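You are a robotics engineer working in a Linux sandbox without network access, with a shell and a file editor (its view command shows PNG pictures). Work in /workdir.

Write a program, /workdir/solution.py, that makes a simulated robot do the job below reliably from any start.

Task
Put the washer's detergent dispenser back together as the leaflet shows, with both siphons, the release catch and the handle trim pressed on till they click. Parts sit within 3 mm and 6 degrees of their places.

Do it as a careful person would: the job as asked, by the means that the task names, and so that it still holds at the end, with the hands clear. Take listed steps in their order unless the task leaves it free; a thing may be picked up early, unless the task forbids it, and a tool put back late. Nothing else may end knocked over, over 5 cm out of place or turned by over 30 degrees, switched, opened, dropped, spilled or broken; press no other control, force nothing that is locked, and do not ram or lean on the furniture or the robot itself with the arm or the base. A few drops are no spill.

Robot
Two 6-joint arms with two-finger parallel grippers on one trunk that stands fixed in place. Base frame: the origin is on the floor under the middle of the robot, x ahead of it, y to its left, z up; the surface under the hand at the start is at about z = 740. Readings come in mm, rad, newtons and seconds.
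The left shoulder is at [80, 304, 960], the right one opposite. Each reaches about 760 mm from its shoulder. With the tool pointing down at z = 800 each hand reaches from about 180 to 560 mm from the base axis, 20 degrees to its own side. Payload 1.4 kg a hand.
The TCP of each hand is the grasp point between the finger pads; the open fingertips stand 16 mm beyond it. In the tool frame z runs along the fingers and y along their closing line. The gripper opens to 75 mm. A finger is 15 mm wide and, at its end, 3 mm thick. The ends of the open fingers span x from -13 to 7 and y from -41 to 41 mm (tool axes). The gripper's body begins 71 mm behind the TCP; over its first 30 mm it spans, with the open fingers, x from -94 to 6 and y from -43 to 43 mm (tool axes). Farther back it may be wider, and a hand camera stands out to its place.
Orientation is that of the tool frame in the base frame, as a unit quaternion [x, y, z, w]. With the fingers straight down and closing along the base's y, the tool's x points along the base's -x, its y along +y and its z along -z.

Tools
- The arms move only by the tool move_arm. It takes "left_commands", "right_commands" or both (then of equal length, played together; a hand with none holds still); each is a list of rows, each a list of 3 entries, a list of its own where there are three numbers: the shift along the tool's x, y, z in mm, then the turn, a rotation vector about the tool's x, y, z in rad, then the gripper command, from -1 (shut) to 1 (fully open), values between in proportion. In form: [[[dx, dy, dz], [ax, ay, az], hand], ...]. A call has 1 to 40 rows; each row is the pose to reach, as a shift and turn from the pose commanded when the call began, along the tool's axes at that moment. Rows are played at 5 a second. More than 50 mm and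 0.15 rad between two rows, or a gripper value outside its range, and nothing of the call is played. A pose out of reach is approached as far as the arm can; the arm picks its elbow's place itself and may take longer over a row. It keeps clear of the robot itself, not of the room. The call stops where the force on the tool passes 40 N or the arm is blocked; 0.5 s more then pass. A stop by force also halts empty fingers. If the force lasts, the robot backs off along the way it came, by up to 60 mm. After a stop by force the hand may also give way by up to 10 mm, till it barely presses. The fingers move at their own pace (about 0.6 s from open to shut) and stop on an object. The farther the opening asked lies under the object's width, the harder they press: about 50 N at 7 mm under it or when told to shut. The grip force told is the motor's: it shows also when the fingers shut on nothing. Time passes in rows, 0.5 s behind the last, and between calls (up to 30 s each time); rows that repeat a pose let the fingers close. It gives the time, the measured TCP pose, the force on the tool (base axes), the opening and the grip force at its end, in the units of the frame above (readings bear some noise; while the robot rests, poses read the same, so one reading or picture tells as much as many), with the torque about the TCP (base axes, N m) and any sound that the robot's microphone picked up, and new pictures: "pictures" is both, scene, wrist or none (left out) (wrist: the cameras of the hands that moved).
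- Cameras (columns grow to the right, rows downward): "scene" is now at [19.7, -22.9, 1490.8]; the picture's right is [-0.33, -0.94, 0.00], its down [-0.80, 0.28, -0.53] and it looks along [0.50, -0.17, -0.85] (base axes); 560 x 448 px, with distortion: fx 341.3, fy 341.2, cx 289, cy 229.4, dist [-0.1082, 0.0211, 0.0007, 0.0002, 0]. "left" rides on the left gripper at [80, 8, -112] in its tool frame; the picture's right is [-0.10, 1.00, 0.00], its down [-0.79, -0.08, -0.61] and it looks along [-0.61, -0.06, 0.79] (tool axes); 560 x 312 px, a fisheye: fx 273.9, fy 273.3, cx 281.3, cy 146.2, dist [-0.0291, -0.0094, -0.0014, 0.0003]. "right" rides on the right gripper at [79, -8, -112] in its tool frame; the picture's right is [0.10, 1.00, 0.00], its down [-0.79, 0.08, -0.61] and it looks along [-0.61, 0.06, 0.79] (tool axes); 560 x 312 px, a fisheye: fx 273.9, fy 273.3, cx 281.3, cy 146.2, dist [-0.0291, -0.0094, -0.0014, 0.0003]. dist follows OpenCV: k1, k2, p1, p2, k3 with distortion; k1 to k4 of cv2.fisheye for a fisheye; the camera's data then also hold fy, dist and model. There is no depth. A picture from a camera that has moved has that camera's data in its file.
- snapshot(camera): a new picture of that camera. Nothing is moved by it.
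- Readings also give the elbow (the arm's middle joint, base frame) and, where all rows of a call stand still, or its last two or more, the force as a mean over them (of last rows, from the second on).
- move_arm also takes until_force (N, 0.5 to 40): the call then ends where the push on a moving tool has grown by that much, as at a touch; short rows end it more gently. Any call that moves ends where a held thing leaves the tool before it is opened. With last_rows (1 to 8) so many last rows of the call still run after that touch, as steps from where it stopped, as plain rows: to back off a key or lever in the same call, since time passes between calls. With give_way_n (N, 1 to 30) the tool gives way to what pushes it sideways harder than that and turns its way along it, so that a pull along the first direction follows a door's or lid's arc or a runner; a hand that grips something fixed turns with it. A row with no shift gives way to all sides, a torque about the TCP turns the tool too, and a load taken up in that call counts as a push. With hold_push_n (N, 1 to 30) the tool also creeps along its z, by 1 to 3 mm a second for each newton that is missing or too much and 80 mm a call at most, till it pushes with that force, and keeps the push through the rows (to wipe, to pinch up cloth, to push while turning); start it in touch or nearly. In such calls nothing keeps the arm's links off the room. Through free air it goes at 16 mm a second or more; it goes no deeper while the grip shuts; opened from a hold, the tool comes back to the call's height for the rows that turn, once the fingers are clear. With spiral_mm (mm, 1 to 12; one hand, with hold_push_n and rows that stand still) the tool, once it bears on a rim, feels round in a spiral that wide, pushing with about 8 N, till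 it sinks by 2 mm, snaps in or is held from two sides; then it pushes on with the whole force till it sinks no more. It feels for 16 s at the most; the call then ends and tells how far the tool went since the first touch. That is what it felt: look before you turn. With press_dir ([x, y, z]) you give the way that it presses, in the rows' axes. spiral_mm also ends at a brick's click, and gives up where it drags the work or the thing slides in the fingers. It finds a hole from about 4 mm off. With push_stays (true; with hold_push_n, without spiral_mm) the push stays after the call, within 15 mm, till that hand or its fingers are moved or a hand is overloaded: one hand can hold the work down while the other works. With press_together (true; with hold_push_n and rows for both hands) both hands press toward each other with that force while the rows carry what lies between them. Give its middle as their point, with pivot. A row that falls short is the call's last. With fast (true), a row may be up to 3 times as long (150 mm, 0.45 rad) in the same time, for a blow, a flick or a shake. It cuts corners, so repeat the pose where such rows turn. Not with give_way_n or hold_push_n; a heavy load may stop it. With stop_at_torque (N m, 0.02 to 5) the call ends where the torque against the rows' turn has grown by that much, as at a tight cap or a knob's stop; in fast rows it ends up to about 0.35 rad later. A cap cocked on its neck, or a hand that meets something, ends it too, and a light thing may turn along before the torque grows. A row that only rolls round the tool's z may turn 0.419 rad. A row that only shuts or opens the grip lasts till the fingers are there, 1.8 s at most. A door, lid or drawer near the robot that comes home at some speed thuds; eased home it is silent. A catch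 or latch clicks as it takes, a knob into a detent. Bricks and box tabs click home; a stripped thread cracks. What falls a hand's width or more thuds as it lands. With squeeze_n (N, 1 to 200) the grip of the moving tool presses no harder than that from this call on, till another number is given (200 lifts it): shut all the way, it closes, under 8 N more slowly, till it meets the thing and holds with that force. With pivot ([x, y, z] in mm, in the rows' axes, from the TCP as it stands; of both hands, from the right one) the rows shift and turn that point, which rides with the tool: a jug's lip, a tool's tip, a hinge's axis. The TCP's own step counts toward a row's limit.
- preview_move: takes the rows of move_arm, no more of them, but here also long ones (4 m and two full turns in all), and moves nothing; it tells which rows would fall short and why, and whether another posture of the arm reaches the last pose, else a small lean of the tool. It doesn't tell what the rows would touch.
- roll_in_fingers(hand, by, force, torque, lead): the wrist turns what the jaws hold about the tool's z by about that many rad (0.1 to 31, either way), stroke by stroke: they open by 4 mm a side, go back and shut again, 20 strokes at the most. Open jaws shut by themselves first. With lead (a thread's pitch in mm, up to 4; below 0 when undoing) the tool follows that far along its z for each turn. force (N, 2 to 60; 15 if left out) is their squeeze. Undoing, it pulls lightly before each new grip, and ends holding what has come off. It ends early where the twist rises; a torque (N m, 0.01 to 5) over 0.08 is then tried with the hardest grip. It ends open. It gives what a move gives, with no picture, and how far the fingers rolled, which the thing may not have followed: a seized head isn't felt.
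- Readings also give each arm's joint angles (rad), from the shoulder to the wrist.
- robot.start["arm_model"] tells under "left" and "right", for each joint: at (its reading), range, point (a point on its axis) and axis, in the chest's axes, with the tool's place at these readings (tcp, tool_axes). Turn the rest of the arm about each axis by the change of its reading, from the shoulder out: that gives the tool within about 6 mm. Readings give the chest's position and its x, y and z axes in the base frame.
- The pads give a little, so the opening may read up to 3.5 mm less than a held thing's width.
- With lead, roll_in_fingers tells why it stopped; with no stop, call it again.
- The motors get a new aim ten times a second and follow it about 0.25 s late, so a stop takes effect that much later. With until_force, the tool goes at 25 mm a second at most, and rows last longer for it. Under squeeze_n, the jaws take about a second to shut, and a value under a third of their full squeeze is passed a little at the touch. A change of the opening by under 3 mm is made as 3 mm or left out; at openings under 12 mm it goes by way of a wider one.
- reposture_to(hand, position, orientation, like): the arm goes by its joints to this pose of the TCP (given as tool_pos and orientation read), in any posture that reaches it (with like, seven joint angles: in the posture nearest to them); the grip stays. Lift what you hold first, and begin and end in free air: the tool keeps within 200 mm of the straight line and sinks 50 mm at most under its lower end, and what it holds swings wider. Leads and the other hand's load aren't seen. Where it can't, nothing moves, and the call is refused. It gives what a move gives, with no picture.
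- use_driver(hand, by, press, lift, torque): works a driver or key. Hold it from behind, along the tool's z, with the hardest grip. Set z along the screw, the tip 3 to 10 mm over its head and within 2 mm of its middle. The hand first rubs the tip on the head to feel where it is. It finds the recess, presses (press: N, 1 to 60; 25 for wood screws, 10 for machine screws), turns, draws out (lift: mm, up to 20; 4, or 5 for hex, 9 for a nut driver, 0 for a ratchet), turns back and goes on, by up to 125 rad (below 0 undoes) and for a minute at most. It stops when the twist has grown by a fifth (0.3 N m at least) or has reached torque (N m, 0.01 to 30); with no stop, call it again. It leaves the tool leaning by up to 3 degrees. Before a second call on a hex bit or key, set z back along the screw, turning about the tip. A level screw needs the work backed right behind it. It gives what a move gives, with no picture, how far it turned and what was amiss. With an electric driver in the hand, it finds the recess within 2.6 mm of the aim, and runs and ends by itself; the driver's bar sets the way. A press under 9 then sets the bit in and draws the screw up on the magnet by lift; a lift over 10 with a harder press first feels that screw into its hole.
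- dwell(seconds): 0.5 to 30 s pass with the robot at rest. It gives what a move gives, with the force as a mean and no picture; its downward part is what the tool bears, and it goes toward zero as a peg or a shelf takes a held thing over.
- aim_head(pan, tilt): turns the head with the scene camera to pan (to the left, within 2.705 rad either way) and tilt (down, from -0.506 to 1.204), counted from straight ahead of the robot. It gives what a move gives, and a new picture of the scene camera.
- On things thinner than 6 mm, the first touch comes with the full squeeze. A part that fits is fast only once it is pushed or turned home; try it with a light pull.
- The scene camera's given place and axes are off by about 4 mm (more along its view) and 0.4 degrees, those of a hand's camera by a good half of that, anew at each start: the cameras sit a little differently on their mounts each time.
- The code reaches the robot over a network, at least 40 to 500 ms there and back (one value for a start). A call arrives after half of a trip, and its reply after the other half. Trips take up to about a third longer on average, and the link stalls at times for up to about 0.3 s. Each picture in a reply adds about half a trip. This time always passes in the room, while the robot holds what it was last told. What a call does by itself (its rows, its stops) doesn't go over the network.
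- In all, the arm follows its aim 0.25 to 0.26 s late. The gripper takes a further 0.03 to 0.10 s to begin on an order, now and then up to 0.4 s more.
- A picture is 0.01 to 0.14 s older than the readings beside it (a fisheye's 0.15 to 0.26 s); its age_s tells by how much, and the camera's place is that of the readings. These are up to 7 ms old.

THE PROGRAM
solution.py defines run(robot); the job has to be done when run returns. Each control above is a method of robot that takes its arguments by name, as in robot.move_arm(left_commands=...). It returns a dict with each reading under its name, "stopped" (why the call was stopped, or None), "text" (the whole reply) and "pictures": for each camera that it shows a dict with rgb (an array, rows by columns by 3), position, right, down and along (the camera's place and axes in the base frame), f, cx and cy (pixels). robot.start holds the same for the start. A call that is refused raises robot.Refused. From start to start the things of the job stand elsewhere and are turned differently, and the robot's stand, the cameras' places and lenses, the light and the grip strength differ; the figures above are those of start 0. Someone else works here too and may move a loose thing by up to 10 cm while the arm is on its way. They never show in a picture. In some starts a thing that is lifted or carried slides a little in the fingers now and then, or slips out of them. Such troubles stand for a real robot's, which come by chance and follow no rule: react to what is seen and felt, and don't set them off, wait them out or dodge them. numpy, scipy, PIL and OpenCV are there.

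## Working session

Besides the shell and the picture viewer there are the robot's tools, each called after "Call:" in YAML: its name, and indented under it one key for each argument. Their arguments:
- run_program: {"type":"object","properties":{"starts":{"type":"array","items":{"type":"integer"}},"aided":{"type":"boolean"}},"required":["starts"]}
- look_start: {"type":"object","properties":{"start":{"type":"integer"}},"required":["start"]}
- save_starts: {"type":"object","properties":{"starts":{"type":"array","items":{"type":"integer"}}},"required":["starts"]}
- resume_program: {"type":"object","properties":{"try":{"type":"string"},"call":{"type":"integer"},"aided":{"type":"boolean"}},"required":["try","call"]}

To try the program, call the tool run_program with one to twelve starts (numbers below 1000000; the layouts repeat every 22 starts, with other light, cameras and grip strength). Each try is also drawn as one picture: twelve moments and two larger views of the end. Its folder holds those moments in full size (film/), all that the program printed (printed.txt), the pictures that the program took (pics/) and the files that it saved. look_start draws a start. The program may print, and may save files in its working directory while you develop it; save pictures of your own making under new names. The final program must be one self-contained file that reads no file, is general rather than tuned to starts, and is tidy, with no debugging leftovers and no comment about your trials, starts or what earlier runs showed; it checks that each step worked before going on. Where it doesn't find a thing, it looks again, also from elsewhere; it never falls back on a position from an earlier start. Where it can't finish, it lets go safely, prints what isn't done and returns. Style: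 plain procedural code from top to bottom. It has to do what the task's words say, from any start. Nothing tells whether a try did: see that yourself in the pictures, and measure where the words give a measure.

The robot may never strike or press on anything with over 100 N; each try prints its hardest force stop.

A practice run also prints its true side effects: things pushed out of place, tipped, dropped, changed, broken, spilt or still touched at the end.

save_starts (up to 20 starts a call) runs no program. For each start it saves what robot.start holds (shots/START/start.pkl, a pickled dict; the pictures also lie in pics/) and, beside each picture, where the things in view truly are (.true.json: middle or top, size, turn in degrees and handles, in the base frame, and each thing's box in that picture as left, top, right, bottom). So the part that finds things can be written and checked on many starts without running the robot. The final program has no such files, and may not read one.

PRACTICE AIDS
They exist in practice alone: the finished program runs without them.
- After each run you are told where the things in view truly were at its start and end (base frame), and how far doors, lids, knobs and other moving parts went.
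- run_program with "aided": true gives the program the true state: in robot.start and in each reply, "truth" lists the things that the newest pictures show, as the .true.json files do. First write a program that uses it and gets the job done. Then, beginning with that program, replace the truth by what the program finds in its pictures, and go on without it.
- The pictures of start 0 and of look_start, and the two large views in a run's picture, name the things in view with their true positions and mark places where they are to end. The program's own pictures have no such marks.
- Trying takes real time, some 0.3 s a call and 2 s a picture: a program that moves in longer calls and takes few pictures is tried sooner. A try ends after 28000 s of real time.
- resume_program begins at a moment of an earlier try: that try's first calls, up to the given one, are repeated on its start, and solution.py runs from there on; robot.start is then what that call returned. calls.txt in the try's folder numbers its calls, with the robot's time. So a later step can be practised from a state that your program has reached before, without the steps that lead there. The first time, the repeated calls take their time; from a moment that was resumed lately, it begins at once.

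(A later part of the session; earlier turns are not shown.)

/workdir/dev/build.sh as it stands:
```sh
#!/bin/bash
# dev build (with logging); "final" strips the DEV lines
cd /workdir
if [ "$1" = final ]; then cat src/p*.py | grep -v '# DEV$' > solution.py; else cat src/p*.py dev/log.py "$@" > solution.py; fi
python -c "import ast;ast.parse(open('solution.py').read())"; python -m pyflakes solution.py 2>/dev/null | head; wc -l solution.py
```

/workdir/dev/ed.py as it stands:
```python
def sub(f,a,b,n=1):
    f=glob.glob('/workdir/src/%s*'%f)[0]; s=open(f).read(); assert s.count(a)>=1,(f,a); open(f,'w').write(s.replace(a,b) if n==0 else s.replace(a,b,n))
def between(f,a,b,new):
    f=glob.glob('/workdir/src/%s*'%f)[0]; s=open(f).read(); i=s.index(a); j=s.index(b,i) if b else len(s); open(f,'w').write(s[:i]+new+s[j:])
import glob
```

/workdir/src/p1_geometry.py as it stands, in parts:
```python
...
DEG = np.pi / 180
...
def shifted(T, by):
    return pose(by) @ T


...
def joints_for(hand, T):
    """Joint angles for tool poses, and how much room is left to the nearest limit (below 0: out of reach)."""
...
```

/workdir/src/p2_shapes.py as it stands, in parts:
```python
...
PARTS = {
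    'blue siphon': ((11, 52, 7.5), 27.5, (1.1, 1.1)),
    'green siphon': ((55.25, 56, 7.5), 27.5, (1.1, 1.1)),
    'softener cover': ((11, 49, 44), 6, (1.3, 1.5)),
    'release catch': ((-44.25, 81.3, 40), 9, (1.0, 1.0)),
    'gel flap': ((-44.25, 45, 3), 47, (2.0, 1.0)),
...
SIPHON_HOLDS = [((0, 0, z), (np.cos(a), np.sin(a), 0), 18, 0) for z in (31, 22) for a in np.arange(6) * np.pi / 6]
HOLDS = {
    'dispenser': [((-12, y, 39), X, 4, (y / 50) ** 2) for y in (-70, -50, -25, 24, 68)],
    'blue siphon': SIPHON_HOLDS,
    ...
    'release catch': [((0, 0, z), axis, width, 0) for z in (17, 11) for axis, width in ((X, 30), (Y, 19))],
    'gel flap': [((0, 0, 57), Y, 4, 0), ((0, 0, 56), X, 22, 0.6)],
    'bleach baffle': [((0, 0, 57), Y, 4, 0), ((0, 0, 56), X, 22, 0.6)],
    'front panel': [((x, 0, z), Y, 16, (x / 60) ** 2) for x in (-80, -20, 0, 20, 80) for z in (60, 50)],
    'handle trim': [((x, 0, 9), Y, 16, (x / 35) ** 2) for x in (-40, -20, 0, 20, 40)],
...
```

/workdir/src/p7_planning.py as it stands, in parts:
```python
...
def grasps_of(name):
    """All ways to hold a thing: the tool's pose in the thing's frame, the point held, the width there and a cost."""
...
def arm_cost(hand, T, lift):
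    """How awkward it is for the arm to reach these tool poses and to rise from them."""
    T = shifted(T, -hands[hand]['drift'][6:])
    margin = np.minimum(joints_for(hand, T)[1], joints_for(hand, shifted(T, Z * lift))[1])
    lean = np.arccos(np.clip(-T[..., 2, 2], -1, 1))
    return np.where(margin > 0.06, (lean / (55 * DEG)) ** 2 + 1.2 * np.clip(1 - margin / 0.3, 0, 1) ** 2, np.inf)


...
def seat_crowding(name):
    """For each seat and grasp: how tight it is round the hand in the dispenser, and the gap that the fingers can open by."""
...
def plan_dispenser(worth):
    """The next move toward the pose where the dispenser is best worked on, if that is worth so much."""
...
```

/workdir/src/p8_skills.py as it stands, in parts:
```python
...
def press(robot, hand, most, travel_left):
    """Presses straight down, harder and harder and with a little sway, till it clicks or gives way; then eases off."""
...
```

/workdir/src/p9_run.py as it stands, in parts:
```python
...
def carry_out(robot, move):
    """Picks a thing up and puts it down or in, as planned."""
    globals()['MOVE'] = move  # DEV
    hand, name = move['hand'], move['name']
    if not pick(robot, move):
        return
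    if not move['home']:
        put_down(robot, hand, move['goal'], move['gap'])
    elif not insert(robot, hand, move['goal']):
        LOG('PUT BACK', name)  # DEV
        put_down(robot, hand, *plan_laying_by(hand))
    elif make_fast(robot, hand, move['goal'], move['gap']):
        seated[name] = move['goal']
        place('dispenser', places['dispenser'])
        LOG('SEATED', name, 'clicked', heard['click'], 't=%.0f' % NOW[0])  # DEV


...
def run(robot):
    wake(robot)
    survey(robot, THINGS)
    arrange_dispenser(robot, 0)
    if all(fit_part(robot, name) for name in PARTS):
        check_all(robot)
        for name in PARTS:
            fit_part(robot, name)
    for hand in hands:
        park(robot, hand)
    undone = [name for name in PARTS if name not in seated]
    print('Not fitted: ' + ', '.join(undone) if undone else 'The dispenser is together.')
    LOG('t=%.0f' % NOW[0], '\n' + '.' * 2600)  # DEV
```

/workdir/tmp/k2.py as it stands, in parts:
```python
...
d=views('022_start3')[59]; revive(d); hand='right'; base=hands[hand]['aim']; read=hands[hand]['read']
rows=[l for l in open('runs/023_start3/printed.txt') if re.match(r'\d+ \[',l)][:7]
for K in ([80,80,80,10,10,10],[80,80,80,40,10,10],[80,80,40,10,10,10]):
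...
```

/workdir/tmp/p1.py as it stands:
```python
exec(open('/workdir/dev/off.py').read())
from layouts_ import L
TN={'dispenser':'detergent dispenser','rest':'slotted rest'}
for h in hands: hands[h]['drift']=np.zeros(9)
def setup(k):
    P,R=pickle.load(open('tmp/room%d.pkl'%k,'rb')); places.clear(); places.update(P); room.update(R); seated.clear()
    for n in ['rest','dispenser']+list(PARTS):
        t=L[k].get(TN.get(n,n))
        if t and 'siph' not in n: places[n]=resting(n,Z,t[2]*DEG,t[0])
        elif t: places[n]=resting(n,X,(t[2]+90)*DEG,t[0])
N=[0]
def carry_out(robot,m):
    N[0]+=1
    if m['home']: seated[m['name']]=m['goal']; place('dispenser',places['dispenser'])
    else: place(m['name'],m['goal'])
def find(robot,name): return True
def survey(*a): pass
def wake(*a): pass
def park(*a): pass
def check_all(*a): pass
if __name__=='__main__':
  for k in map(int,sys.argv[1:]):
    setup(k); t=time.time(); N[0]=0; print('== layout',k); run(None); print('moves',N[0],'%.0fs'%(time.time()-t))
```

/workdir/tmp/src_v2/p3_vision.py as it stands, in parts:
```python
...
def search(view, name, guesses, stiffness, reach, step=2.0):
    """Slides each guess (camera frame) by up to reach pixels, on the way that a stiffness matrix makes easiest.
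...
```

```bash
cd /workdir && python - <<'E'
exec(open('dev/ed.py').read())
sub('p2',"""    'gel flap': [((0, 0, 57), Y, 4, 0), ((0, 0, 56), X, 22, 0.6)],
    'bleach baffle': [((0, 0, 57), Y, 4, 0), ((0, 0, 56), X, 22, 0.6)],
""","""    'gel flap': PLATE_HOLDS,
    'bleach baffle': PLATE_HOLDS,
""")
sub('p2',"HOLDS = {\n","PLATE_HOLDS = [((0, 0, 57), Y, 4, 0), ((0, 0, 56), X, 22, 0.6), ((0, 0, 60), X, 22, 1.0)]\nHOLDS = {\n")
E
(python tmp/p1.py 18 > tmp/pa.txt 2>&1 &) ; python tmp/p1.py 17 > tmp/pb.txt 2>&1; sleep 5; cat tmp/pa.txt tmp/pb.txt | grep -v '^\.\.\.' | grep -v -E 'siph|cover|catch' | cut -c1-150
```

```text
== layout 18
work pose: stay 73.2 move 35.7 there 32.8
right w4+24 lean 0->0 skew 0 roll -92->-64 m 0.31 0.59 to [400. -40.] up [0. 0. 1.] yaw -70 gap 24
work pose: stay 73.2 move 33.7 there 32.2
right w4+24 lean 0->0 skew 0 roll -92->-64 m 0.31 0.59 to [400. -40.] up [0. 0. 1.] yaw -70 gap 24
work pose: stay 32.2 move 33.7 there 32.2
plan gel flap inf NO MOVE
plan front panel 3.5 left w16+24 lean -30->-30 skew 0 roll 107->-95 m 0.15 0.38 to [571. 222.] up [0. 0. 1.] yaw 149 gap 24
plan gel flap 8.5 left w22+24 lean 70->70 skew 0 roll -8->2 m 0.17 0.82 to [ 340. -315.] up [0. 0. 1.] yaw -60 gap 24
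plan gel flap 0.2 right w4+24 lean 9->9 skew 0 roll -31->9 m 0.80 0.66 to SEAT up [0. 0. 1.] yaw -70 gap 9
plan bleach baffle 4.5 right w4+24 lean 49->49 skew 0 roll -21->69 m 0.27 0.32 to [ 250. -450.] up [0. 0. 1.] yaw 180 gap 24
plan bleach baffle 0.0 right w4+24 lean 0->0 skew 0 roll 44->16 m 0.75 0.68 to SEAT up [0. 0. 1.] yaw -70 gap 9
plan front panel 0.5 left w16+24 lean -10->-10 skew 0 roll -103->49 m 0.25 0.50 to SEAT up [0. 0. 1.] yaw -70 gap 9
plan handle trim 1.5 right w16+24 lean 9->9 skew 0 roll -35->28 m 0.64 0.53 to SEAT up [0. 0. 1.] yaw -70 gap 9
The dispenser is together.
t=0 
moves 16 64s
== layout 17
work pose: stay 197.6 move 37.0 there 33.4
left w4+24 lean 50->50 skew 0 roll -6->-15 m 0.16 1.24 to [ 400. -160.] up [0. 0. 1.] yaw -70 gap 24
work pose: stay 27.6 move 29.0 there 27.6
plan gel flap 8.7 left w22+24 lean 70->70 skew 0 roll -14->-43 m 0.10 0.45 to [340.  45.] up [0. 0. 1.] yaw -90 gap 24
plan gel flap 0.0 right w4+24 lean 0->0 skew 0 roll 46->-3 m 0.50 0.55 to SEAT up [0. 0. 1.] yaw -70 gap 9
plan bleach baffle inf NO MOVE
plan front panel 2.2 left w16+24 lean 10->10 skew 0 roll 23->-22 m 0.35 0.74 to [ 244. -135.] up [0. 0. 1.] yaw 0 gap 24
plan bleach baffle 5.8 left w22+24 lean 60->60 skew 0 roll -14->-13 m 0.36 0.38 to [340.  45.] up [0. 0. 1.] yaw -60 gap 24
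plan bleach baffle 0.0 right w4+24 lean 0->0 skew 0 roll 19->0 m 0.43 0.81 to SEAT up [0. 0. 1.] yaw -70 gap 9
plan front panel 0.2 right w16+24 lean 0->0 skew 0 roll -41->16 m 0.79 0.62 to SEAT up [0. 0. 1.] yaw -70 gap 9
plan handle trim 2.9 right w16+21 lean 14->9 skew 10 roll 28->17 m 0.38 0.82 to SEAT up [-0. -0.  1.] yaw 109 gap 9
The dispenser is together.
t=0 
moves 16 75s
```

```bash
cd /workdir && python - <<'E'
exec(open('dev/ed.py').read())
sub('p7',"""    margin = np.minimum(joints_for(hand, T)[1], joints_for(hand, shifted(T, Z * lift))[1])
    lean = np.arccos(np.clip(-T[..., 2, 2], -1, 1))
    return np.where(margin > 0.06, (lean / (55 * DEG)) ** 2 + 1.2""","""    joints, margin = joints_for(hand, T)
    margin = np.minimum(margin, joints_for(hand, shifted(T, Z * lift))[1])
    lean, across = np.arccos(np.clip(-T[..., 2, 2], -1, 1)), np.clip(np.abs(joints[..., 0]) - 0.85, 0, 2) / 0.4
    return np.where(margin > 0.06, (lean / (55 * DEG)) ** 2 + across ** 2 + 1.2""")
sub('p9',"'.' * 2600","'.' * 2500")
E
dev/build.sh; cp -r src tmp/src_v3
```

```text
1817 solution.py
```

Call:
run_program:
  starts: [198,215,216,211,212,213,199,200,202,203,204,206]
  aided: true

```text
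start 198: the program ran to its end; ended at 653 s after 202 calls; force stops 0; side effects: none; picture: runs/027_start198/film.png
truly, at the start (base frame, mm): detergent dispenser middle [550.0, -244.0, 768.0], turned -140.0 degrees; gel flap middle [689.0, 73.0, 779.0], turned -95.0 degrees; bleach baffle middle [679.0, -26.0, 779.0], turned -95.0 degrees; softener cover middle [267.0, -254.0, 753.0], turned -50.0 degrees; front panel middle [414.0, -39.0, 776.0], turned -84.0 degrees; blue siphon middle [322.0, -203.0, 749.0], turned -49.0 degrees; green siphon middle [482.0, -485.0, 749.0], turned 57.0 degrees; release catch middle [352.0, -275.0, 751.0], turned -170.0 degrees; handle trim middle [371.0, -366.0, 747.0], turned 52.0 degrees; drying mat middle [543.0, -237.0, 741.0], turned -140.0 degrees
truly, at the end (base frame, mm): detergent dispenser middle [521.0, -239.0, 768.0], turned 18.0 degrees; gel flap middle [292.0, -11.0, 742.0], turned -180.0 degrees; bleach baffle middle [678.0, -27.0, 779.0], turned -95.0 degrees; softener cover middle [516.0, -189.0, 800.0], turned -162.0 degrees; front panel middle [414.0, -39.0, 776.0], turned -84.0 degrees; green siphon middle [556.0, -169.0, 768.0], turned -144.0 degrees; release catch middle [454.0, -176.0, 794.0], turned 17.0 degrees; handle trim middle [371.0, -366.0, 747.0], turned 52.0 degrees
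................................................................................................................................................................................................................................................................................................................................................................................................................................................................................................................................................................................................................................................................................................................................................................................................................................................................................................................................................................................................................................................................................................................................................................................................................................................................................................................................................................................................................................................................................................................................................................................................................................................................................................................................................................................................................................................................................................................................................................................................................................................................................................................................................................................................................................................................................................................................................................................................................................................................................................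...................................................................................................

start 215: the program ran to its end; ended at 1281 s after 408 calls; force stops 0; side effects: none; picture: runs/027_start215/film.png
truly, at the start (base frame, mm): detergent dispenser middle [622.0, -127.0, 768.0], turned -135.0 degrees; gel flap middle [763.0, 135.0, 779.0], turned -133.0 degrees; bleach baffle middle [695.0, 62.0, 779.0], turned -133.0 degrees; softener cover middle [279.0, -374.0, 753.0], turned -45.0 degrees; front panel middle [552.0, 166.0, 776.0], turned 8.0 degrees; blue siphon middle [519.0, -378.0, 749.0], turned 135.0 degrees; green siphon middle [494.0, -279.0, 749.0], turned 87.0 degrees; release catch middle [283.0, -290.0, 751.0], turned -31.0 degrees; handle trim middle [424.0, 6.0, 747.0], turned 13.0 degrees; drying mat middle [615.0, -120.0, 741.0], turned -135.0 degrees
truly, at the end (base frame, mm): detergent dispenser middle [399.0, -161.0, 767.0], turned -160.0 degrees; gel flap middle [455.0, -187.0, 779.0], turned -160.0 degrees; bleach baffle middle [350.0, -191.0, 777.0], turned -160.0 degrees; softener cover middle [404.0, -210.0, 798.0], turned -160.0 degrees; front panel middle [364.0, -69.0, 780.0], turned -160.0 degrees; blue siphon middle [407.0, -213.0, 766.0], turned -125.0 degrees; green siphon middle [367.0, -232.0, 765.0], turned -170.0 degrees; release catch middle [468.0, -221.0, 793.0], turned 22.0 degrees; handle trim middle [361.0, -63.0, 816.0], turned 21.0 degrees
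................................................................................................................................................................................................................................................................................................................................................................................................................................................................................................................................................................................................................................................................................................................................................................................................................................................................................................................................................................................................................................................................................................................................................................................................................................................................................................................................................................................................................................................................................................................................................................................................................................................................................................................................................................................................................................................................................................................................................................................................................................................................................................................................................................................................................................................................................................................................................................................................................................................................................................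...................................................................................................

start 216: the program ran to its end; ended at 707 s after 210 calls; force stops 0; side effects: none; picture: runs/027_start216/film.png
truly, at the start (base frame, mm): detergent dispenser middle [450.0, 8.0, 767.0], turned -131.0 degrees; gel flap middle [732.0, 12.0, 779.0], turned -132.0 degrees; bleach baffle middle [666.0, -63.0, 779.0], turned -132.0 degrees; softener cover middle [203.0, -208.0, 753.0], turned -50.0 degrees; front panel middle [623.0, 118.0, 776.0], turned -79.0 degrees; blue siphon middle [317.0, -96.0, 749.0], turned -171.0 degrees; green siphon middle [390.0, -332.0, 749.0], turned 99.0 degrees; release catch middle [350.0, -420.0, 751.0], turned 41.0 degrees; handle trim middle [308.0, -234.0, 747.0], turned -128.0 degrees; drying mat middle [545.0, -191.0, 741.0], turned -135.0 degrees
truly, at the end (base frame, mm): detergent dispenser middle [431.0, -81.0, 767.0], turned -141.0 degrees; gel flap middle [732.0, 12.0, 779.0], turned -132.0 degrees; bleach baffle middle [666.0, -63.0, 779.0], turned -132.0 degrees; softener cover middle [452.0, -124.0, 800.0], turned -141.0 degrees; front panel middle [623.0, 118.0, 776.0], turned -79.0 degrees; green siphon middle [423.0, -159.0, 768.0], turned -145.0 degrees; release catch middle [516.0, -115.0, 795.0], turned -141.0 degrees; handle trim middle [308.0, -234.0, 747.0], turned -128.0 degrees
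................................................................................................................................................................................................................................................................................................................................................................................................................................................................................................................................................................................................................................................................................................................................................................................................................................................................................................................................................................................................................................................................................................................................................................................................................................................................................................................................................................................................................................................................................................................................................................................................................................................................................................................................................................................................................................................................................................................................................................................................................................................................................................................................................................................................................................................................................................................................................................................................................................................................................................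...................................................................................................

start 211: the program ran to its end; ended at 1500 s after 441 calls; force stops 0; side effects: none; picture: runs/027_start211/film.png
truly, at the start (base frame, mm): detergent dispenser middle [596.0, -6.0, 768.0], turned -94.0 degrees; gel flap middle [527.0, 332.0, 779.0], turned -106.0 degrees; bleach baffle middle [499.0, 236.0, 779.0], turned -106.0 degrees; softener cover middle [631.0, -357.0, 753.0], turned -173.0 degrees; front panel middle [394.0, 241.0, 779.0], turned 20.0 degrees; blue siphon middle [382.0, -48.0, 749.0], turned -155.0 degrees; green siphon middle [448.0, -259.0, 749.0], turned 47.0 degrees; release catch middle [694.0, -168.0, 751.0], turned -152.0 degrees; handle trim middle [342.0, -97.0, 747.0], turned -11.0 degrees; slotted rest middle [551.0, 272.0, 750.0], turned -106.0 degrees; drying mat middle [586.0, -6.0, 741.0], turned -94.0 degrees
truly, at the end (base frame, mm): detergent dispenser middle [369.0, -43.0, 767.0], turned -161.0 degrees; gel flap middle [426.0, -70.0, 779.0], turned -161.0 degrees; bleach baffle middle [321.0, -73.0, 778.0], turned 19.0 degrees; softener cover middle [375.0, -91.0, 799.0], turned -161.0 degrees; front panel middle [336.0, 50.0, 778.0], turned -161.0 degrees; green siphon middle [336.0, -114.0, 769.0], turned -148.0 degrees; release catch middle [438.0, -104.0, 794.0], turned -159.0 degrees; handle trim middle [334.0, 57.0, 814.0], turned 20.0 degrees
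................................................................................................................................................................................................................................................................................................................................................................................................................................................................................................................................................................................................................................................................................................................................................................................................................................................................................................................................................................................................................................................................................................................................................................................................................................................................................................................................................................................................................................................................................................................................................................................................................................................................................................................................................................................................................................................................................................................................................................................................................................................................................................................................................................................................................................................................................................................................................................................................................................................................................................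...................................................................................................

start 212: the program did not end by itself; ended at 8 s after 3 calls; force stops 0; side effects: none; picture: runs/027_start212/film.png
truly, at the start (base frame, mm): detergent dispenser middle [542.0, 242.0, 768.0], turned -88.0 degrees; gel flap middle [528.0, 570.0, 779.0], turned -124.0 degrees; bleach baffle middle [472.0, 487.0, 779.0], turned -124.0 degrees; softener cover middle [654.0, 10.0, 753.0], turned 53.0 degrees; front panel middle [307.0, 285.0, 776.0], turned -81.0 degrees; blue siphon middle [549.0, -13.0, 749.0], turned -159.0 degrees; green siphon middle [337.0, -99.0, 749.0], turned 13.0 degrees; release catch middle [711.0, -89.0, 751.0], turned 67.0 degrees; handle trim middle [477.0, 64.0, 747.0], turned 134.0 degrees; drying mat middle [532.0, 242.0, 741.0], turned -88.0 degrees; slotted rest middle [533.0, 506.0, 750.0], turned -124.0 degrees
truly, at the end (base frame, mm): detergent dispenser middle [542.0, 242.0, 768.0], turned -88.0 degrees; gel flap middle [528.0, 570.0, 779.0], turned -124.0 degrees; bleach baffle middle [472.0, 487.0, 779.0], turned -124.0 degrees; softener cover middle [654.0, 10.0, 753.0], turned 53.0 degrees; front panel middle [307.0, 285.0, 776.0], turned -81.0 degrees; blue siphon middle [549.0, -13.0, 749.0], turned -159.0 degrees; green siphon middle [337.0, -99.0, 749.0], turned 13.0 degrees; release catch middle [711.0, -89.0, 751.0], turned 67.0 degrees; handle trim middle [477.0, 64.0, 747.0], turned 134.0 degrees; slotted rest middle [533.0, 506.0, 750.0], turned -124.0 degrees
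room leaflet 1.00 [813.3 334.9 869.6]
room dispenser 0.66 [538.3 243.4 765. ]
room front panel 0.89 [301.9 288.  776.5]
room rest 0.99 [532.7 511.7 750. ]
room gel flap 0.95 [527.3 574.6 778.5]
room bleach baffle 0.91 [470.5 490.9 778.5]
room softener cover 1.00 [648.5   8.3 753. ]
room release catch 1.00 [703.5 -91.  751. ]
room blue siphon 0.95 [541.4 -14.9 749. ]
room green siphon 0.93 [327.7 -98.2 749. ]
room handle trim 1.00 [470.1  63.7 747. ]
#0

start 213: the program ran to its end; ended at 640 s after 190 calls; force stops 0; side effects: none; picture: runs/027_start213/film.png
truly, at the start (base frame, mm): detergent dispenser middle [557.0, -8.0, 768.0], turned -94.0 degrees; gel flap middle [480.0, 361.0, 779.0], turned -112.0 degrees; bleach baffle middle [442.0, 268.0, 779.0], turned -112.0 degrees; softener cover middle [566.0, -413.0, 753.0], turned -58.0 degrees; front panel middle [566.0, 216.0, 781.0], turned 162.0 degrees; blue siphon middle [373.0, -158.0, 749.0], turned 33.0 degrees; green siphon middle [462.0, -312.0, 749.0], turned -51.0 degrees; release catch middle [712.0, -226.0, 751.0], turned -63.0 degrees; handle trim middle [504.0, -228.0, 747.0], turned -22.0 degrees; slotted rest middle [498.0, 299.0, 750.0], turned -112.0 degrees; drying mat middle [547.0, -8.0, 741.0], turned -94.0 degrees
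truly, at the end (base frame, mm): detergent dispenser middle [375.0, 1.0, 767.0], turned -160.0 degrees; gel flap middle [480.0, 361.0, 779.0], turned -112.0 degrees; bleach baffle middle [442.0, 268.0, 779.0], turned -112.0 degrees; softener cover middle [381.0, -48.0, 799.0], turned 20.0 degrees; front panel middle [566.0, 216.0, 781.0], turned 162.0 degrees; green siphon middle [342.0, -70.0, 767.0], turned -166.0 degrees; release catch middle [771.0, -253.0, 751.0], turned -61.0 degrees; handle trim middle [504.0, -228.0, 747.0], turned -22.0 degrees; slotted rest middle [498.0, 299.0, 750.0], turned -112.0 degrees
...........................................................................................................................................................................................................................................................................................................................................................................................................................................................................................................................................................................................................................................................................................................................................................................................................................................................................................................................................................................................................................................................................................................................................................................................................................................................................................................................................................................................................................................................................................................................................................................................................................................................................................................................................................................................................................................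........................................................................................................................................................................................................................................................................................................................................................................................................................................................................................................................................................................................................................................................................................................................................................

start 199: the program ran to its end; ended at 1080 s after 328 calls; force stops 0; side effects: none; picture: runs/027_start199/film.png
truly, at the start (base frame, mm): detergent dispenser middle [655.0, 49.0, 768.0], turned -85.0 degrees; gel flap middle [526.0, 383.0, 779.0], turned -81.0 degrees; bleach baffle middle [541.0, 284.0, 779.0], turned -81.0 degrees; softener cover middle [610.0, -133.0, 753.0], turned 107.0 degrees; front panel middle [671.0, 364.0, 781.0], turned -161.0 degrees; blue siphon middle [459.0, 174.0, 749.0], turned 150.0 degrees; green siphon middle [499.0, -248.0, 749.0], turned -127.0 degrees; release catch middle [484.0, 32.0, 751.0], turned 166.0 degrees; handle trim middle [382.0, 71.0, 747.0], turned 121.0 degrees; drying mat middle [645.0, 48.0, 741.0], turned -85.0 degrees
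truly, at the end (base frame, mm): detergent dispenser middle [425.0, 155.0, 765.0], turned -161.0 degrees; gel flap middle [481.0, 126.0, 776.0], turned 18.0 degrees; bleach baffle middle [376.0, 126.0, 776.0], turned -162.0 degrees; softener cover middle [430.0, 105.0, 797.0], turned 18.0 degrees; front panel middle [393.0, 247.0, 778.0], turned -161.0 degrees; green siphon middle [390.0, 84.0, 766.0], turned 29.0 degrees; release catch middle [493.0, 92.0, 791.0], turned -162.0 degrees; handle trim middle [391.0, 254.0, 815.0], turned -161.0 degrees
................................................................................................................................................................................................................................................................................................................................................................................................................................................................................................................................................................................................................................................................................................................................................................................................................................................................................................................................................................................................................................................................................................................................................................................................................................................................................................................................................................................................................................................................................................................................................................................................................................................................................................................................................................................................................................................................................................................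...................................................................................................................................................................................................................................................................................................................................................................................................................................................................................................................................................................................................................................................................................

start 200: the program ran to its end; ended at 824 s after 265 calls; force stops 0; side effects: none; picture: runs/027_start200/film.png
truly, at the start (base frame, mm): detergent dispenser middle [430.0, -264.0, 767.0], turned -92.0 degrees; gel flap middle [455.0, 29.0, 779.0], turned -84.0 degrees; bleach baffle middle [466.0, -71.0, 779.0], turned -84.0 degrees; softener cover middle [380.0, -391.0, 753.0], turned 95.0 degrees; front panel middle [656.0, 53.0, 776.0], turned -70.0 degrees; blue siphon middle [375.0, -112.0, 749.0], turned 23.0 degrees; green siphon middle [610.0, -553.0, 749.0], turned -177.0 degrees; release catch middle [429.0, -456.0, 751.0], turned -166.0 degrees; handle trim middle [381.0, -530.0, 747.0], turned 93.0 degrees; drying mat middle [574.0, -283.0, 741.0], turned -93.0 degrees
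truly, at the end (base frame, mm): detergent dispenser middle [427.0, -262.0, 767.0], turned -94.0 degrees; gel flap middle [475.0, -222.0, 780.0], turned -94.0 degrees; bleach baffle middle [435.0, -319.0, 779.0], turned -94.0 degrees; softener cover middle [474.0, -277.0, 800.0], turned 86.0 degrees; front panel middle [330.0, -256.0, 778.0], turned -94.0 degrees; green siphon middle [479.0, -321.0, 768.0], turned 107.0 degrees; release catch middle [511.0, -224.0, 795.0], turned -94.0 degrees; handle trim middle [381.0, -530.0, 747.0], turned 93.0 degrees
..........................................................................................................................................................................................................................................................................................................................................................................................................................................................................................................................................................................................................................................................................................................................................................................................................................................................................................................................................................................................................................................................................................................................................................................................................................................................................................................................................................................................................................................................................................................................................................................................................................................................................................................................................................................................................................................................................................................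.........................................................................................................................................................................................................................................................................................................................................................................................................................................................................................................................................................................................................................................................................................

start 202: the program ran to its end; ended at 1008 s after 315 calls; force stops 0; side effects: none; picture: runs/027_start202/film.png
truly, at the start (base frame, mm): detergent dispenser middle [582.0, -5.0, 768.0], turned -84.0 degrees; gel flap middle [433.0, 278.0, 779.0], turned -82.0 degrees; bleach baffle middle [447.0, 178.0, 779.0], turned -82.0 degrees; softener cover middle [639.0, -288.0, 753.0], turned 117.0 degrees; front panel middle [597.0, 282.0, 780.0], turned 24.0 degrees; blue siphon middle [436.0, -276.0, 749.0], turned -160.0 degrees; green siphon middle [511.0, -207.0, 749.0], turned 104.0 degrees; release catch middle [402.0, 85.0, 751.0], turned 24.0 degrees; handle trim middle [407.0, -167.0, 747.0], turned -101.0 degrees; slotted rest middle [480.0, 233.0, 750.0], turned -82.0 degrees; drying mat middle [572.0, -6.0, 741.0], turned -84.0 degrees
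truly, at the end (base frame, mm): detergent dispenser middle [369.0, -76.0, 767.0], turned -19.0 degrees; gel flap middle [342.0, -19.0, 778.0], turned -19.0 degrees; bleach baffle middle [426.0, -83.0, 779.0], turned -19.0 degrees; softener cover middle [396.0, -33.0, 799.0], turned 161.0 degrees; front panel middle [337.0, -167.0, 779.0], turned -19.0 degrees; green siphon middle [440.0, -41.0, 767.0], turned -7.0 degrees; release catch middle [353.0, 15.0, 793.0], turned -20.0 degrees; handle trim middle [334.0, -173.0, 816.0], turned 162.0 degrees; slotted rest middle [479.0, 233.0, 750.0], turned -82.0 degrees
...............................................................................................................................................................................................................................................................................................................................................................................................................................................................................................................................................................................................................................................................................................................................................................................................................................................................................................................................................................................................................................................................................................................................................................................................................................................................................................................................................................................................................................................................................................................................................................................................................................................................................................................................................................................................................................................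....................................................................................................................................................................................................................................................................................................................................................................................................................................................................................................................................................................................................................................................................................................................................................

start 203: the program ran to its end; ended at 1527 s after 410 calls; force stops 0; side effects: none; picture: runs/027_start203/film.png
truly, at the start (base frame, mm): detergent dispenser middle [564.0, 111.0, 768.0], turned -89.0 degrees; gel flap middle [420.0, 458.0, 779.0], turned -101.0 degrees; bleach baffle middle [401.0, 360.0, 779.0], turned -101.0 degrees; softener cover middle [461.0, -171.0, 753.0], turned -9.0 degrees; front panel middle [555.0, 360.0, 781.0], turned -176.0 degrees; blue siphon middle [571.0, -73.0, 749.0], turned -57.0 degrees; green siphon middle [410.0, 42.0, 749.0], turned 95.0 degrees; release catch middle [493.0, -45.0, 751.0], turned 32.0 degrees; handle trim middle [665.0, -159.0, 747.0], turned 30.0 degrees; slotted rest middle [450.0, 401.0, 750.0], turned -101.0 degrees; drying mat middle [554.0, 111.0, 741.0], turned -89.0 degrees
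truly, at the end (base frame, mm): detergent dispenser middle [372.0, 79.0, 767.0], turned -160.0 degrees; gel flap middle [428.0, 52.0, 779.0], turned -160.0 degrees; bleach baffle middle [323.0, 49.0, 777.0], turned -160.0 degrees; softener cover middle [378.0, 30.0, 799.0], turned 20.0 degrees; front panel middle [555.0, 360.0, 781.0], turned -176.0 degrees; green siphon middle [339.0, 8.0, 766.0], turned -137.0 degrees; release catch middle [440.0, 18.0, 794.0], turned -160.0 degrees; handle trim middle [665.0, -159.0, 747.0], turned 30.0 degrees; slotted rest middle [450.0, 401.0, 750.0], turned -101.0 degrees
................................................................................................................................................................................................................................................................................................................................................................................................................................................................................................................................................................................................................................................................................................................................................................................................................................................................................................................................................................................................................................................................................................................................................................................................................................................................................................................................................................................................................................................................................................................................................................................................................................................................................................................................................................................................................................................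...................................................................................................................................................................................................................................................................................................................................................................................................................................................................................................................................................................................................................................................................................................................................................

start 204: the program ran to its end; ended at 1037 s after 346 calls; force stops 0; side effects: none; picture: runs/027_start204/film.png
truly, at the start (base frame, mm): detergent dispenser middle [353.0, -256.0, 767.0], turned -178.0 degrees; gel flap middle [483.0, 100.0, 779.0], turned -95.0 degrees; bleach baffle middle [475.0, 0.0, 779.0], turned -95.0 degrees; softener cover middle [619.0, -668.0, 753.0], turned -111.0 degrees; front panel middle [621.0, 105.0, 776.0], turned 125.0 degrees; blue siphon middle [538.0, -403.0, 749.0], turned -151.0 degrees; green siphon middle [465.0, -426.0, 749.0], turned 145.0 degrees; release catch middle [421.0, -555.0, 751.0], turned 116.0 degrees; handle trim middle [631.0, -319.0, 750.0], turned -90.0 degrees
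truly, at the end (base frame, mm): detergent dispenser middle [371.0, -165.0, 767.0], turned -19.0 degrees; gel flap middle [344.0, -109.0, 778.0], turned -19.0 degrees; bleach baffle middle [427.0, -172.0, 780.0], turned 161.0 degrees; softener cover middle [396.0, -123.0, 800.0], turned -19.0 degrees; front panel middle [338.0, -257.0, 780.0], turned -19.0 degrees; green siphon middle [441.0, -131.0, 768.0], turned 92.0 degrees; release catch middle [355.0, -74.0, 793.0], turned 161.0 degrees; handle trim middle [335.0, -264.0, 816.0], turned 161.0 degrees
..........................................................................................................................................................................................................................................................................................................................................................................................................................................................................................................................................................................................................................................................................................................................................................................................................................................................................................................................................................................................................................................................................................................................................................................................................................................................................................................................................................................................................................................................................................................................................................................................................................................................................................................................................................................................................................................................................................................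.........................................................................................................................................................................................................................................................................................................................................................................................................................................................................................................................................................................................................................................................................................

start 206: the program ran to its end; ended at 914 s after 296 calls; force stops 0; side effects: none; picture: runs/027_start206/film.png
truly, at the start (base frame, mm): detergent dispenser middle [567.0, 33.0, 768.0], turned -97.0 degrees; gel flap middle [427.0, 368.0, 779.0], turned -119.0 degrees; bleach baffle middle [378.0, 281.0, 779.0], turned -119.0 degrees; softener cover middle [320.0, -190.0, 753.0], turned -114.0 degrees; front panel middle [490.0, 378.0, 782.0], turned -109.0 degrees; blue siphon middle [560.0, -231.0, 749.0], turned 8.0 degrees; green siphon middle [488.0, -316.0, 749.0], turned 115.0 degrees; release catch middle [397.0, 50.0, 751.0], turned -164.0 degrees; handle trim middle [538.0, -137.0, 747.0], turned 167.0 degrees; slotted rest middle [438.0, 305.0, 750.0], turned -119.0 degrees; drying mat middle [557.0, 34.0, 741.0], turned -97.0 degrees
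truly, at the end (base frame, mm): detergent dispenser middle [370.0, 0.0, 767.0], turned -160.0 degrees; gel flap middle [427.0, -27.0, 779.0], turned 20.0 degrees; bleach baffle middle [322.0, -31.0, 778.0], turned -160.0 degrees; softener cover middle [376.0, -49.0, 799.0], turned 20.0 degrees; front panel middle [336.0, 92.0, 779.0], turned -160.0 degrees; green siphon middle [338.0, -71.0, 766.0], turned -142.0 degrees; release catch middle [439.0, -61.0, 794.0], turned -159.0 degrees; handle trim middle [333.0, 98.0, 816.0], turned -159.0 degrees; slotted rest middle [437.0, 305.0, 750.0], turned -119.0 degrees
..............................................................................................................................................................................................................................................................................................................................................................................................................................................................................................................................................................................................................................................................................................................................................................................................................................................................................................................................................................................................................................................................................................................................................................................................................................................................................................................................................................................................................................................................................................................................................................................................................................................................................................................................................................................................................................................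.....................................................................................................................................................................................................................................................................................................................................................................................................................................................................................................................................................................................................................................................................................................................................................
```

```bash
cd /workdir
cat > dev/sum.py <<'E'
"""sum.py RUN : one line per start"""
import sys,glob,re
for d in sorted(glob.glob('/workdir/runs/%s_*'%sys.argv[1]),key=lambda d:int(d.split('start')[-1])):
    s=int(d.split('start')[-1]); out=[]; taps=0; top=0; F=0
    for l in open(d+'/printed.txt',errors='replace'):
        l=re.sub(r'^(#\d+ )+','',l).strip()
        if l.startswith('tap'): taps+=1
        if l.startswith('press'):
            m=re.search(r'\[(.*?)\]',l); F=float(m.group(1).split()[2])
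        if l.startswith('SEATED'): out.append('%s:%d%s'%(l.split()[1][:2]+l.split()[2][0],taps,'@%.0f'%F if 'True' in l else '')); taps=0; F=0
        elif l.startswith('PUT BACK'): out.append('BACK(%d)'%taps); taps=0
        elif l.startswith('LOST'): out.append('LOST')
        elif 'NO MOVE' in l: out.append('NOMOVE')
        elif l.startswith('slid?'):
            a=l.split()
            if float(a[2])>max(float(a[1])+.2,.7): out.append('slid')
        elif l.startswith('>>') and 'stopped' in l: out.append('STOP' if 'blocked' not in l else 'blk')
        elif l.startswith('>>') and 'reach' in l: out.append('rch')
        elif l.startswith('>>') and 'heard' in l and 'snap' not in l: out.append(l.split('heard:')[1].split()[0])
        elif l.startswith('tight'): out.append('tight')
        elif l.startswith(('Not fitted','The disp','Traceback','t=')): out.append(l[:28])
    print(s,'L%d'%(s%22),*out)
E
python dev/sum.py 027; tail -5 runs/027_start212/printed.txt; cat runs/027_start212/calls.txt; ls runs/027_start212
```

```text
198 L0 slid slid bls:1@16 grs:1@18 soc:1 rec:1@17 NOMOVE Not fitted: gel flap, bleach t=653
199 L1 bls:1@22 pop grs:1@20 soc:6 rec:4@13 gef:1 blb:1 slid frp:1 hat:1@16 The dispenser is together. t=1080
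200 L2 bls:1@19 grs:1@11 soc:2 rec:5@16 gef:1 blb:1 frp:1 NOMOVE Not fitted: handle trim t=824
202 L4 bls:1@15 grs:1@13 soc:1 rec:1@16 gef:1 blb:1 frp:1 slid slid hat:10@17 The dispenser is together. t=1008
203 L5 slid slid slid BACK(3) slid slid slid BACK(5) bls:1@23 grs:2@15 soc:1 rec:3@18 gef:1 blb:1 Not fitted: front panel, han t=1527
204 L6 bls:1@13 grs:1@18 soc:6 rec:1@16 gef:1 blb:1 STOP LOST frp:1 hat:2@18 The dispenser is together. t=1037
206 L8 slid bls:1@15 grs:1@15 soc:1 rec:2@17 gef:1 blb:1 frp:1 hat:4@10 The dispenser is together. t=914
211 L13 pop bls:1@21 pop grs:1@16 soc:1 rec:2@18 gef:1 blb:1 frp:1 hat:1@16 BACK(8) gef:1 blb:1 Not fitted: front panel t=1500
212 L14
213 L15 bls:1@17 STOP BACK(0) LOST pop grs:1@19 slid slid soc:3 NOMOVE Not fitted: release catch, g t=640
215 L17 bls:1@12 grs:1@17 soc:1 rec:1@16 gef:1 NOMOVE blb:1 frp:1 slid hat:11@21 The dispenser is together. t=1281
216 L18 bls:1@14 grs:1@20 soc:1 rec:6@15 NOMOVE Not fitted: gel flap, bleach t=707
room release catch 1.00 [703.5 -91.  751. ]
room blue siphon 0.95 [541.4 -14.9 749. ]
room green siphon 0.93 [327.7 -98.2 749. ]
room handle trim 1.00 [470.1  63.7 747. ]
#0 1 3.2 s move_arm
2 6.0 s move_arm
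3 7.5 s aim_head
calls.pkl
calls.txt
film
film.png
pics
printed.txt
solution.py
views.pkl
```

```bash
cd /workdir && cat > tmp/m1.py <<'E'
__name__='x'; exec(open('/workdir/tmp/p1.py').read())
import resource
setup(14); t=time.time()
for n in PARTS: print(n,len(grasps_of(n)['cost']),np.isfinite(seat_crowding(n)[0]).sum(),resource.getrusage(0).ru_maxrss//1000,time.time()-t)
plan_dispenser(0); print(resource.getrusage(0).ru_maxrss//1000,time.time()-t)
E
python tmp/m1.py; free -m
cl(){ grep -a -v '^\.\.\.' runs/027_start$1/printed.txt | cut -c1-175; }; cl 198 | grep -n -A32 "plan gel flap" | tail -36; cl 216 | tail -12; cl 200 | tail -6
```

```text
blue siphon 864 168 155 0.22390532493591309
green siphon 864 108 155 0.4329342842102051
softener cover 364 484 155 0.5683619976043701
release catch 864 126 155 0.637984037399292
gel flap 560 410 155 0.7380924224853516
bleach baffle 560 430 155 0.8448812961578369
front panel 1294 177 155 1.3283534049987793
handle trim 1080 80 155 1.4124293327331543
work pose: stay 130.2 move 23.6 there 22.1
left w4+24 lean 10->10 skew 0 roll 7->-83 m 0.71 0.61 to [460. 240.] up [0. 0. 1.] yaw -90 gap 24
868 36.31638193130493
               total        used        free      shared  buff/cache   available
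Mem:            3984         316        3615          13         277        3668
Swap:              0           0           0
161:#90 plan gel flap 5.1 left w22+24 lean 50->50 skew 0 roll 10->-32 m 0.17 0.77 to [295. -45.] up [0. 0. 1.] yaw -90 gap 24
162-calib left dispenser 5 [ 527.9 -248.7  746.4] [-0.4  0.3  0.9  1.4  1.  -0.8] [11.7 -6.6  4.4]
163-#91   pick 0.68 [15.6  5.  40.8][-0.5 -0.5  0.1] anchor [-0.4  1.4  0.5]
164-#92   pick 0.80 [15.1 -1.3 19.6][0.5 0.6 0.4] anchor [-0.7  1.5 -0. ]
165-#93   pick 0.87 [ 2.3 -0.2  0.4][-0.2  0.2 -0.1] anchor [-1.8  1.6 -1.1]
166-#94   pick 0.87 [ 2.9 -0.4  0.4][ 0.1  0.2 -0.1] anchor [-1.6  0.2 -0.7]
167-#95   pick 0.85 [-0.7 -0.9 -1.7][-0.3  0.  -0.4] anchor [-2.5 -1.2 -0.8]
168-#96   shut 21.1 [ 0.1  0.  -1.2][ 0.  -0.1  0. ]
169-  lifted 0.87 21.1 [-0.7 -0.2 -2.9][ 0.1 -0.7 -0.2]
170-#97   over spot 0.83 21.1 [-0.7 -0.3 -1.9][ 0.1 -0.5 -0.1]
171-#98   down [-2.5  5.2  1.9][ 0.9  0.7 -0.2]
172-#99 inspect gel flap right 0.91 [296.   -3.9 744.1] [-0.  1. -0.]
173-#100 inspect gel flap right 0.88 [295.   -6.4 742.6] [-0.  1.  0.]
174:#101 plan gel flap inf NO MOVE
175-work pose: stay 24.5 move 24.1 there 22.7
176-Not fitted: gel flap, bleach baffle, front panel, handle trim
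177-t=653 
calib left dispenser 0 [431.3 -79.1 742.4] [0. 0. 0. 0. 0. 0.] [0. 0. 0.]
#97 calib left dispenser 0 [431.3 -79.1 742.4] [0. 0. 0. 0. 0. 0.] [0. 0. 0.]
#98 calib left rest 0 [737.9 -50.6 737.4] [0. 0. 0. 0. 0. 0.] [0. 0. 0.]
#99 calib left rest 0 [737.9 -50.6 737.4] [0. 0. 0. 0. 0. 0.] [0. 0. 0.]
#100 calib left dispenser 0 [431.3 -79.1 742.4] [0. 0. 0. 0. 0. 0.] [0. 0. 0.]
#101 calib left dispenser 0 [431.3 -79.1 742.4] [0. 0. 0. 0. 0. 0.] [0. 0. 0.]
#102 calib left dispenser 0 [431.3 -79.1 742.4] [0. 0. 0. 0. 0. 0.] [0. 0. 0.]
#103 inspect gel flap left 0.87 [744.5  -1.9 780.4] [-0. -0.  1.]
#104 plan gel flap inf NO MOVE
work pose: stay 21.2 move 22.7 there 21.2
Not fitted: gel flap, bleach baffle, front panel, handle trim
t=707 
inspect handle trim right 0.56 [ 788.5 -464.1  746.8] [ 0. -0.  1.]
#135 inspect handle trim right 0.63 [ 782.5 -465.3  746.8] [-0.  0.  1.]
#136 plan handle trim inf NO MOVE
work pose: stay 11.8 move 12.5 there 10.8
Not fitted: handle trim
t=824 
```

```bash
cd /workdir && cl(){ grep -a -v '^\.\.\.' runs/027_start$1/printed.txt | cut -c1-150; }; cl 200 | grep -n -E "trim|room" | head -30; echo; cl 203 | tail -14; echo; cl 211 | grep -n -A14 "SEATED handle" | cut -c1-140; cl 211 | grep -B3 -A1 "pop" | head -24
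```

```text
1:room leaflet 1.00 [ 816.  -261.2  869.6]
2:room dispenser 0.70 [ 434.2 -271.5  765. ]
3:room front panel 0.92 [654.9  42.8 776.5]
4:room rest 1.00 [509.1 -22.8 750. ]
5:room gel flap 0.91 [463.3  23.4 778.5]
6:room bleach baffle 0.87 [472.2 -77.1 778.5]
7:room softener cover 0.90 [ 383.7 -399.2  753. ]
8:room release catch 1.00 [ 433.9 -464.5  751. ]
9:room blue siphon 0.87 [ 380.7 -117.2  749. ]
10:room green siphon 0.87 [ 614.7 -563.2  749. ]
11:room handle trim 0.94 [ 784.7 -482.2  747. ]
94:#53     finger room -1.6423774724514715 0.032816398417965235
96:#54     finger room -1.7229117202240332 0.0327625204572119
99:#55     finger room -1.8469448154763768 0.03234143435500515
220:inspect handle trim right 0.56 [ 788.5 -464.1  746.8] [ 0. -0.  1.]
221:#135 inspect handle trim right 0.63 [ 782.5 -465.3  746.8] [-0.  0.  1.]
222:#136 plan handle trim inf NO MOVE
224:Not fitted: handle trim

#207 inspect front panel left 0.73 [554.7 377.8 777.6] [-0.  0.  1.]
#208 plan front panel 1.6 left w16+24 lean 10->10 skew 0 roll -5->72 m 0.29 0.65 to [302. 360.] up [0. 0. 1.] yaw 180 gap 24
  pick 0.15 [ 2.8 -1.4 47.4][ 0.1 -0.3  0.4] anchor [0. 0. 0.]
#209 inspect front panel left 0.71 [554.8 377.7 777.8] [-0.  0.  1.]
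#210 plan front panel 1.6 left w16+24 lean 10->10 skew 0 roll -5->72 m 0.29 0.65 to [302. 360.] up [0. 0. 1.] yaw 180 gap 24
  pick 0.30 [ 4.3 -1.  50.4][ 0.1 -0.2  0.3] anchor [0. 0. 0.]
#211 inspect front panel left 0.72 [554.2 376.4 777.2] [-0.  0.  1.]
#212 plan front panel 1.6 left w16+24 lean 10->10 skew 0 roll -4->72 m 0.30 0.65 to [302. 360.] up [0. 0. 1.] yaw 180 gap 24
  pick 0.36 [ 4.  -2.  49.9][ 0.1 -0.1  0.4] anchor [0. 0. 0.]
#213 inspect front panel left 0.67 [554.9 377.8 777.7] [-0.  0.  1.]
#214 plan front panel 1.6 left w16+24 lean 10->10 skew 0 roll -5->72 m 0.29 0.65 to [302. 360.] up [0. 0. 1.] yaw 180 gap 24
  pick 0.16 [ 5.5 -1.3 50.7][0.1 0.  0.4] anchor [0. 0. 0.]
#215 Not fitted: front panel, handle trim
t=1527 

286:#164 SEATED handle trim clicked True t=1052
287-  home? softener cover 0.93 [-2.1  1.8  0. ][0.  0.1 0.2]
288-#165   home? gel flap 0.00 [-0.  0.  0.][-0.  0. -0.]
289-#166   home? gel flap 0.00 [ 0. -0.  0.][-0. -0.  0.]
290-#167   home? gel flap 0.00 [ 0. -0.  0.][-0. -0. -0.]
291-#168   home? bleach baffle 0.00 [-0.  0.  0.][ 0. -0.  0.]
292-#169   home? bleach baffle 0.00 [ 0. -0.  0.][0. 0. 0.]
293-#170   home? bleach baffle 0.00 [ 0.  0. -0.][-0.  0. -0.]
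294-#171   home? front panel 0.00 [0. 0. 0.][ 0. -0.  0.]
295-#172 inspect gel flap right 0.78 [434.3 -80.2 773.4] [ 0. -0.  1.]
296-#173 inspect gel flap right 0.53 [426.2 -64.1 772.9] [-0.  0.  1.]
297-#174 inspect gel flap right 0.65 [432.9 -73.9 773.4] [-0. -0.  1.]
298-#175 plan gel flap 0.7 right w4+24 lean 9->9 skew 0 roll 9->19 m 0.78 0.67 to SEAT up [0. 0. 1.] yaw -70 gap 9
299-  pick 0.62 [ 1.   3.1 47.9][ 0.  -0.5  0.8] anchor [-0.2  3.9  0.5]
300-#176   pick 0.60 [ 5.4  1.1 21.1][ 0.1  0.4 -0.3] anchor [-0.9  4.6  0.4]
  press 20 [-0.3  0.1 18. ] [-3.4  1.1 -5.5] False
   >> heard: snap [ 2.5  1.8 20.7] t=469
  press 22 [ 2.5  1.8 20.7] [-6.3 -1.1 -8. ] True
   >> heard: pop [-2.  -1.4  4.9] t=472
  home? blue siphon 0.84 [1.4 0.1 0.1][-0. -0. -0.]
--
  press 18 [ 0.5  1.5 14.9] [-2.3 -0.1 -3.6] False
   >> heard: snap [ 1.6 -0.5 16.1] t=583
  press 20 [ 1.6 -0.5 16.1] [-3.7  1.2 -4.6] True
   >> heard: pop [-2.9 -1.9  4.8] t=586
  home? green siphon 0.86 [-0.7  0.2  0.2][ 0. -0. -0.]
```

```bash
cd /workdir && python dev/view.py 027_start198 440 4 97:flap%! 98:flap% 99:flap% && cp tmp/v.png tmp/a.png && python dev/view.py 027_start216 440 4 96,97,100,101:disp% && cp tmp/v.png tmp/b.png && python dev/view.py 027_start200 440 4 0:trim* 134,135:trim* && python - <<'E'
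import cv2,numpy as np
ims=[cv2.imread('/workdir/tmp/%s.png'%n) for n in 'abv']; W=max(i.shape[1] for i in ims)
cv2.imwrite('/workdir/tmp/v.png',np.vstack([np.pad(i,((0,0),(0,W-i.shape[1]),(0,0))) for i in ims]))
E
```

```text
(no output)
```

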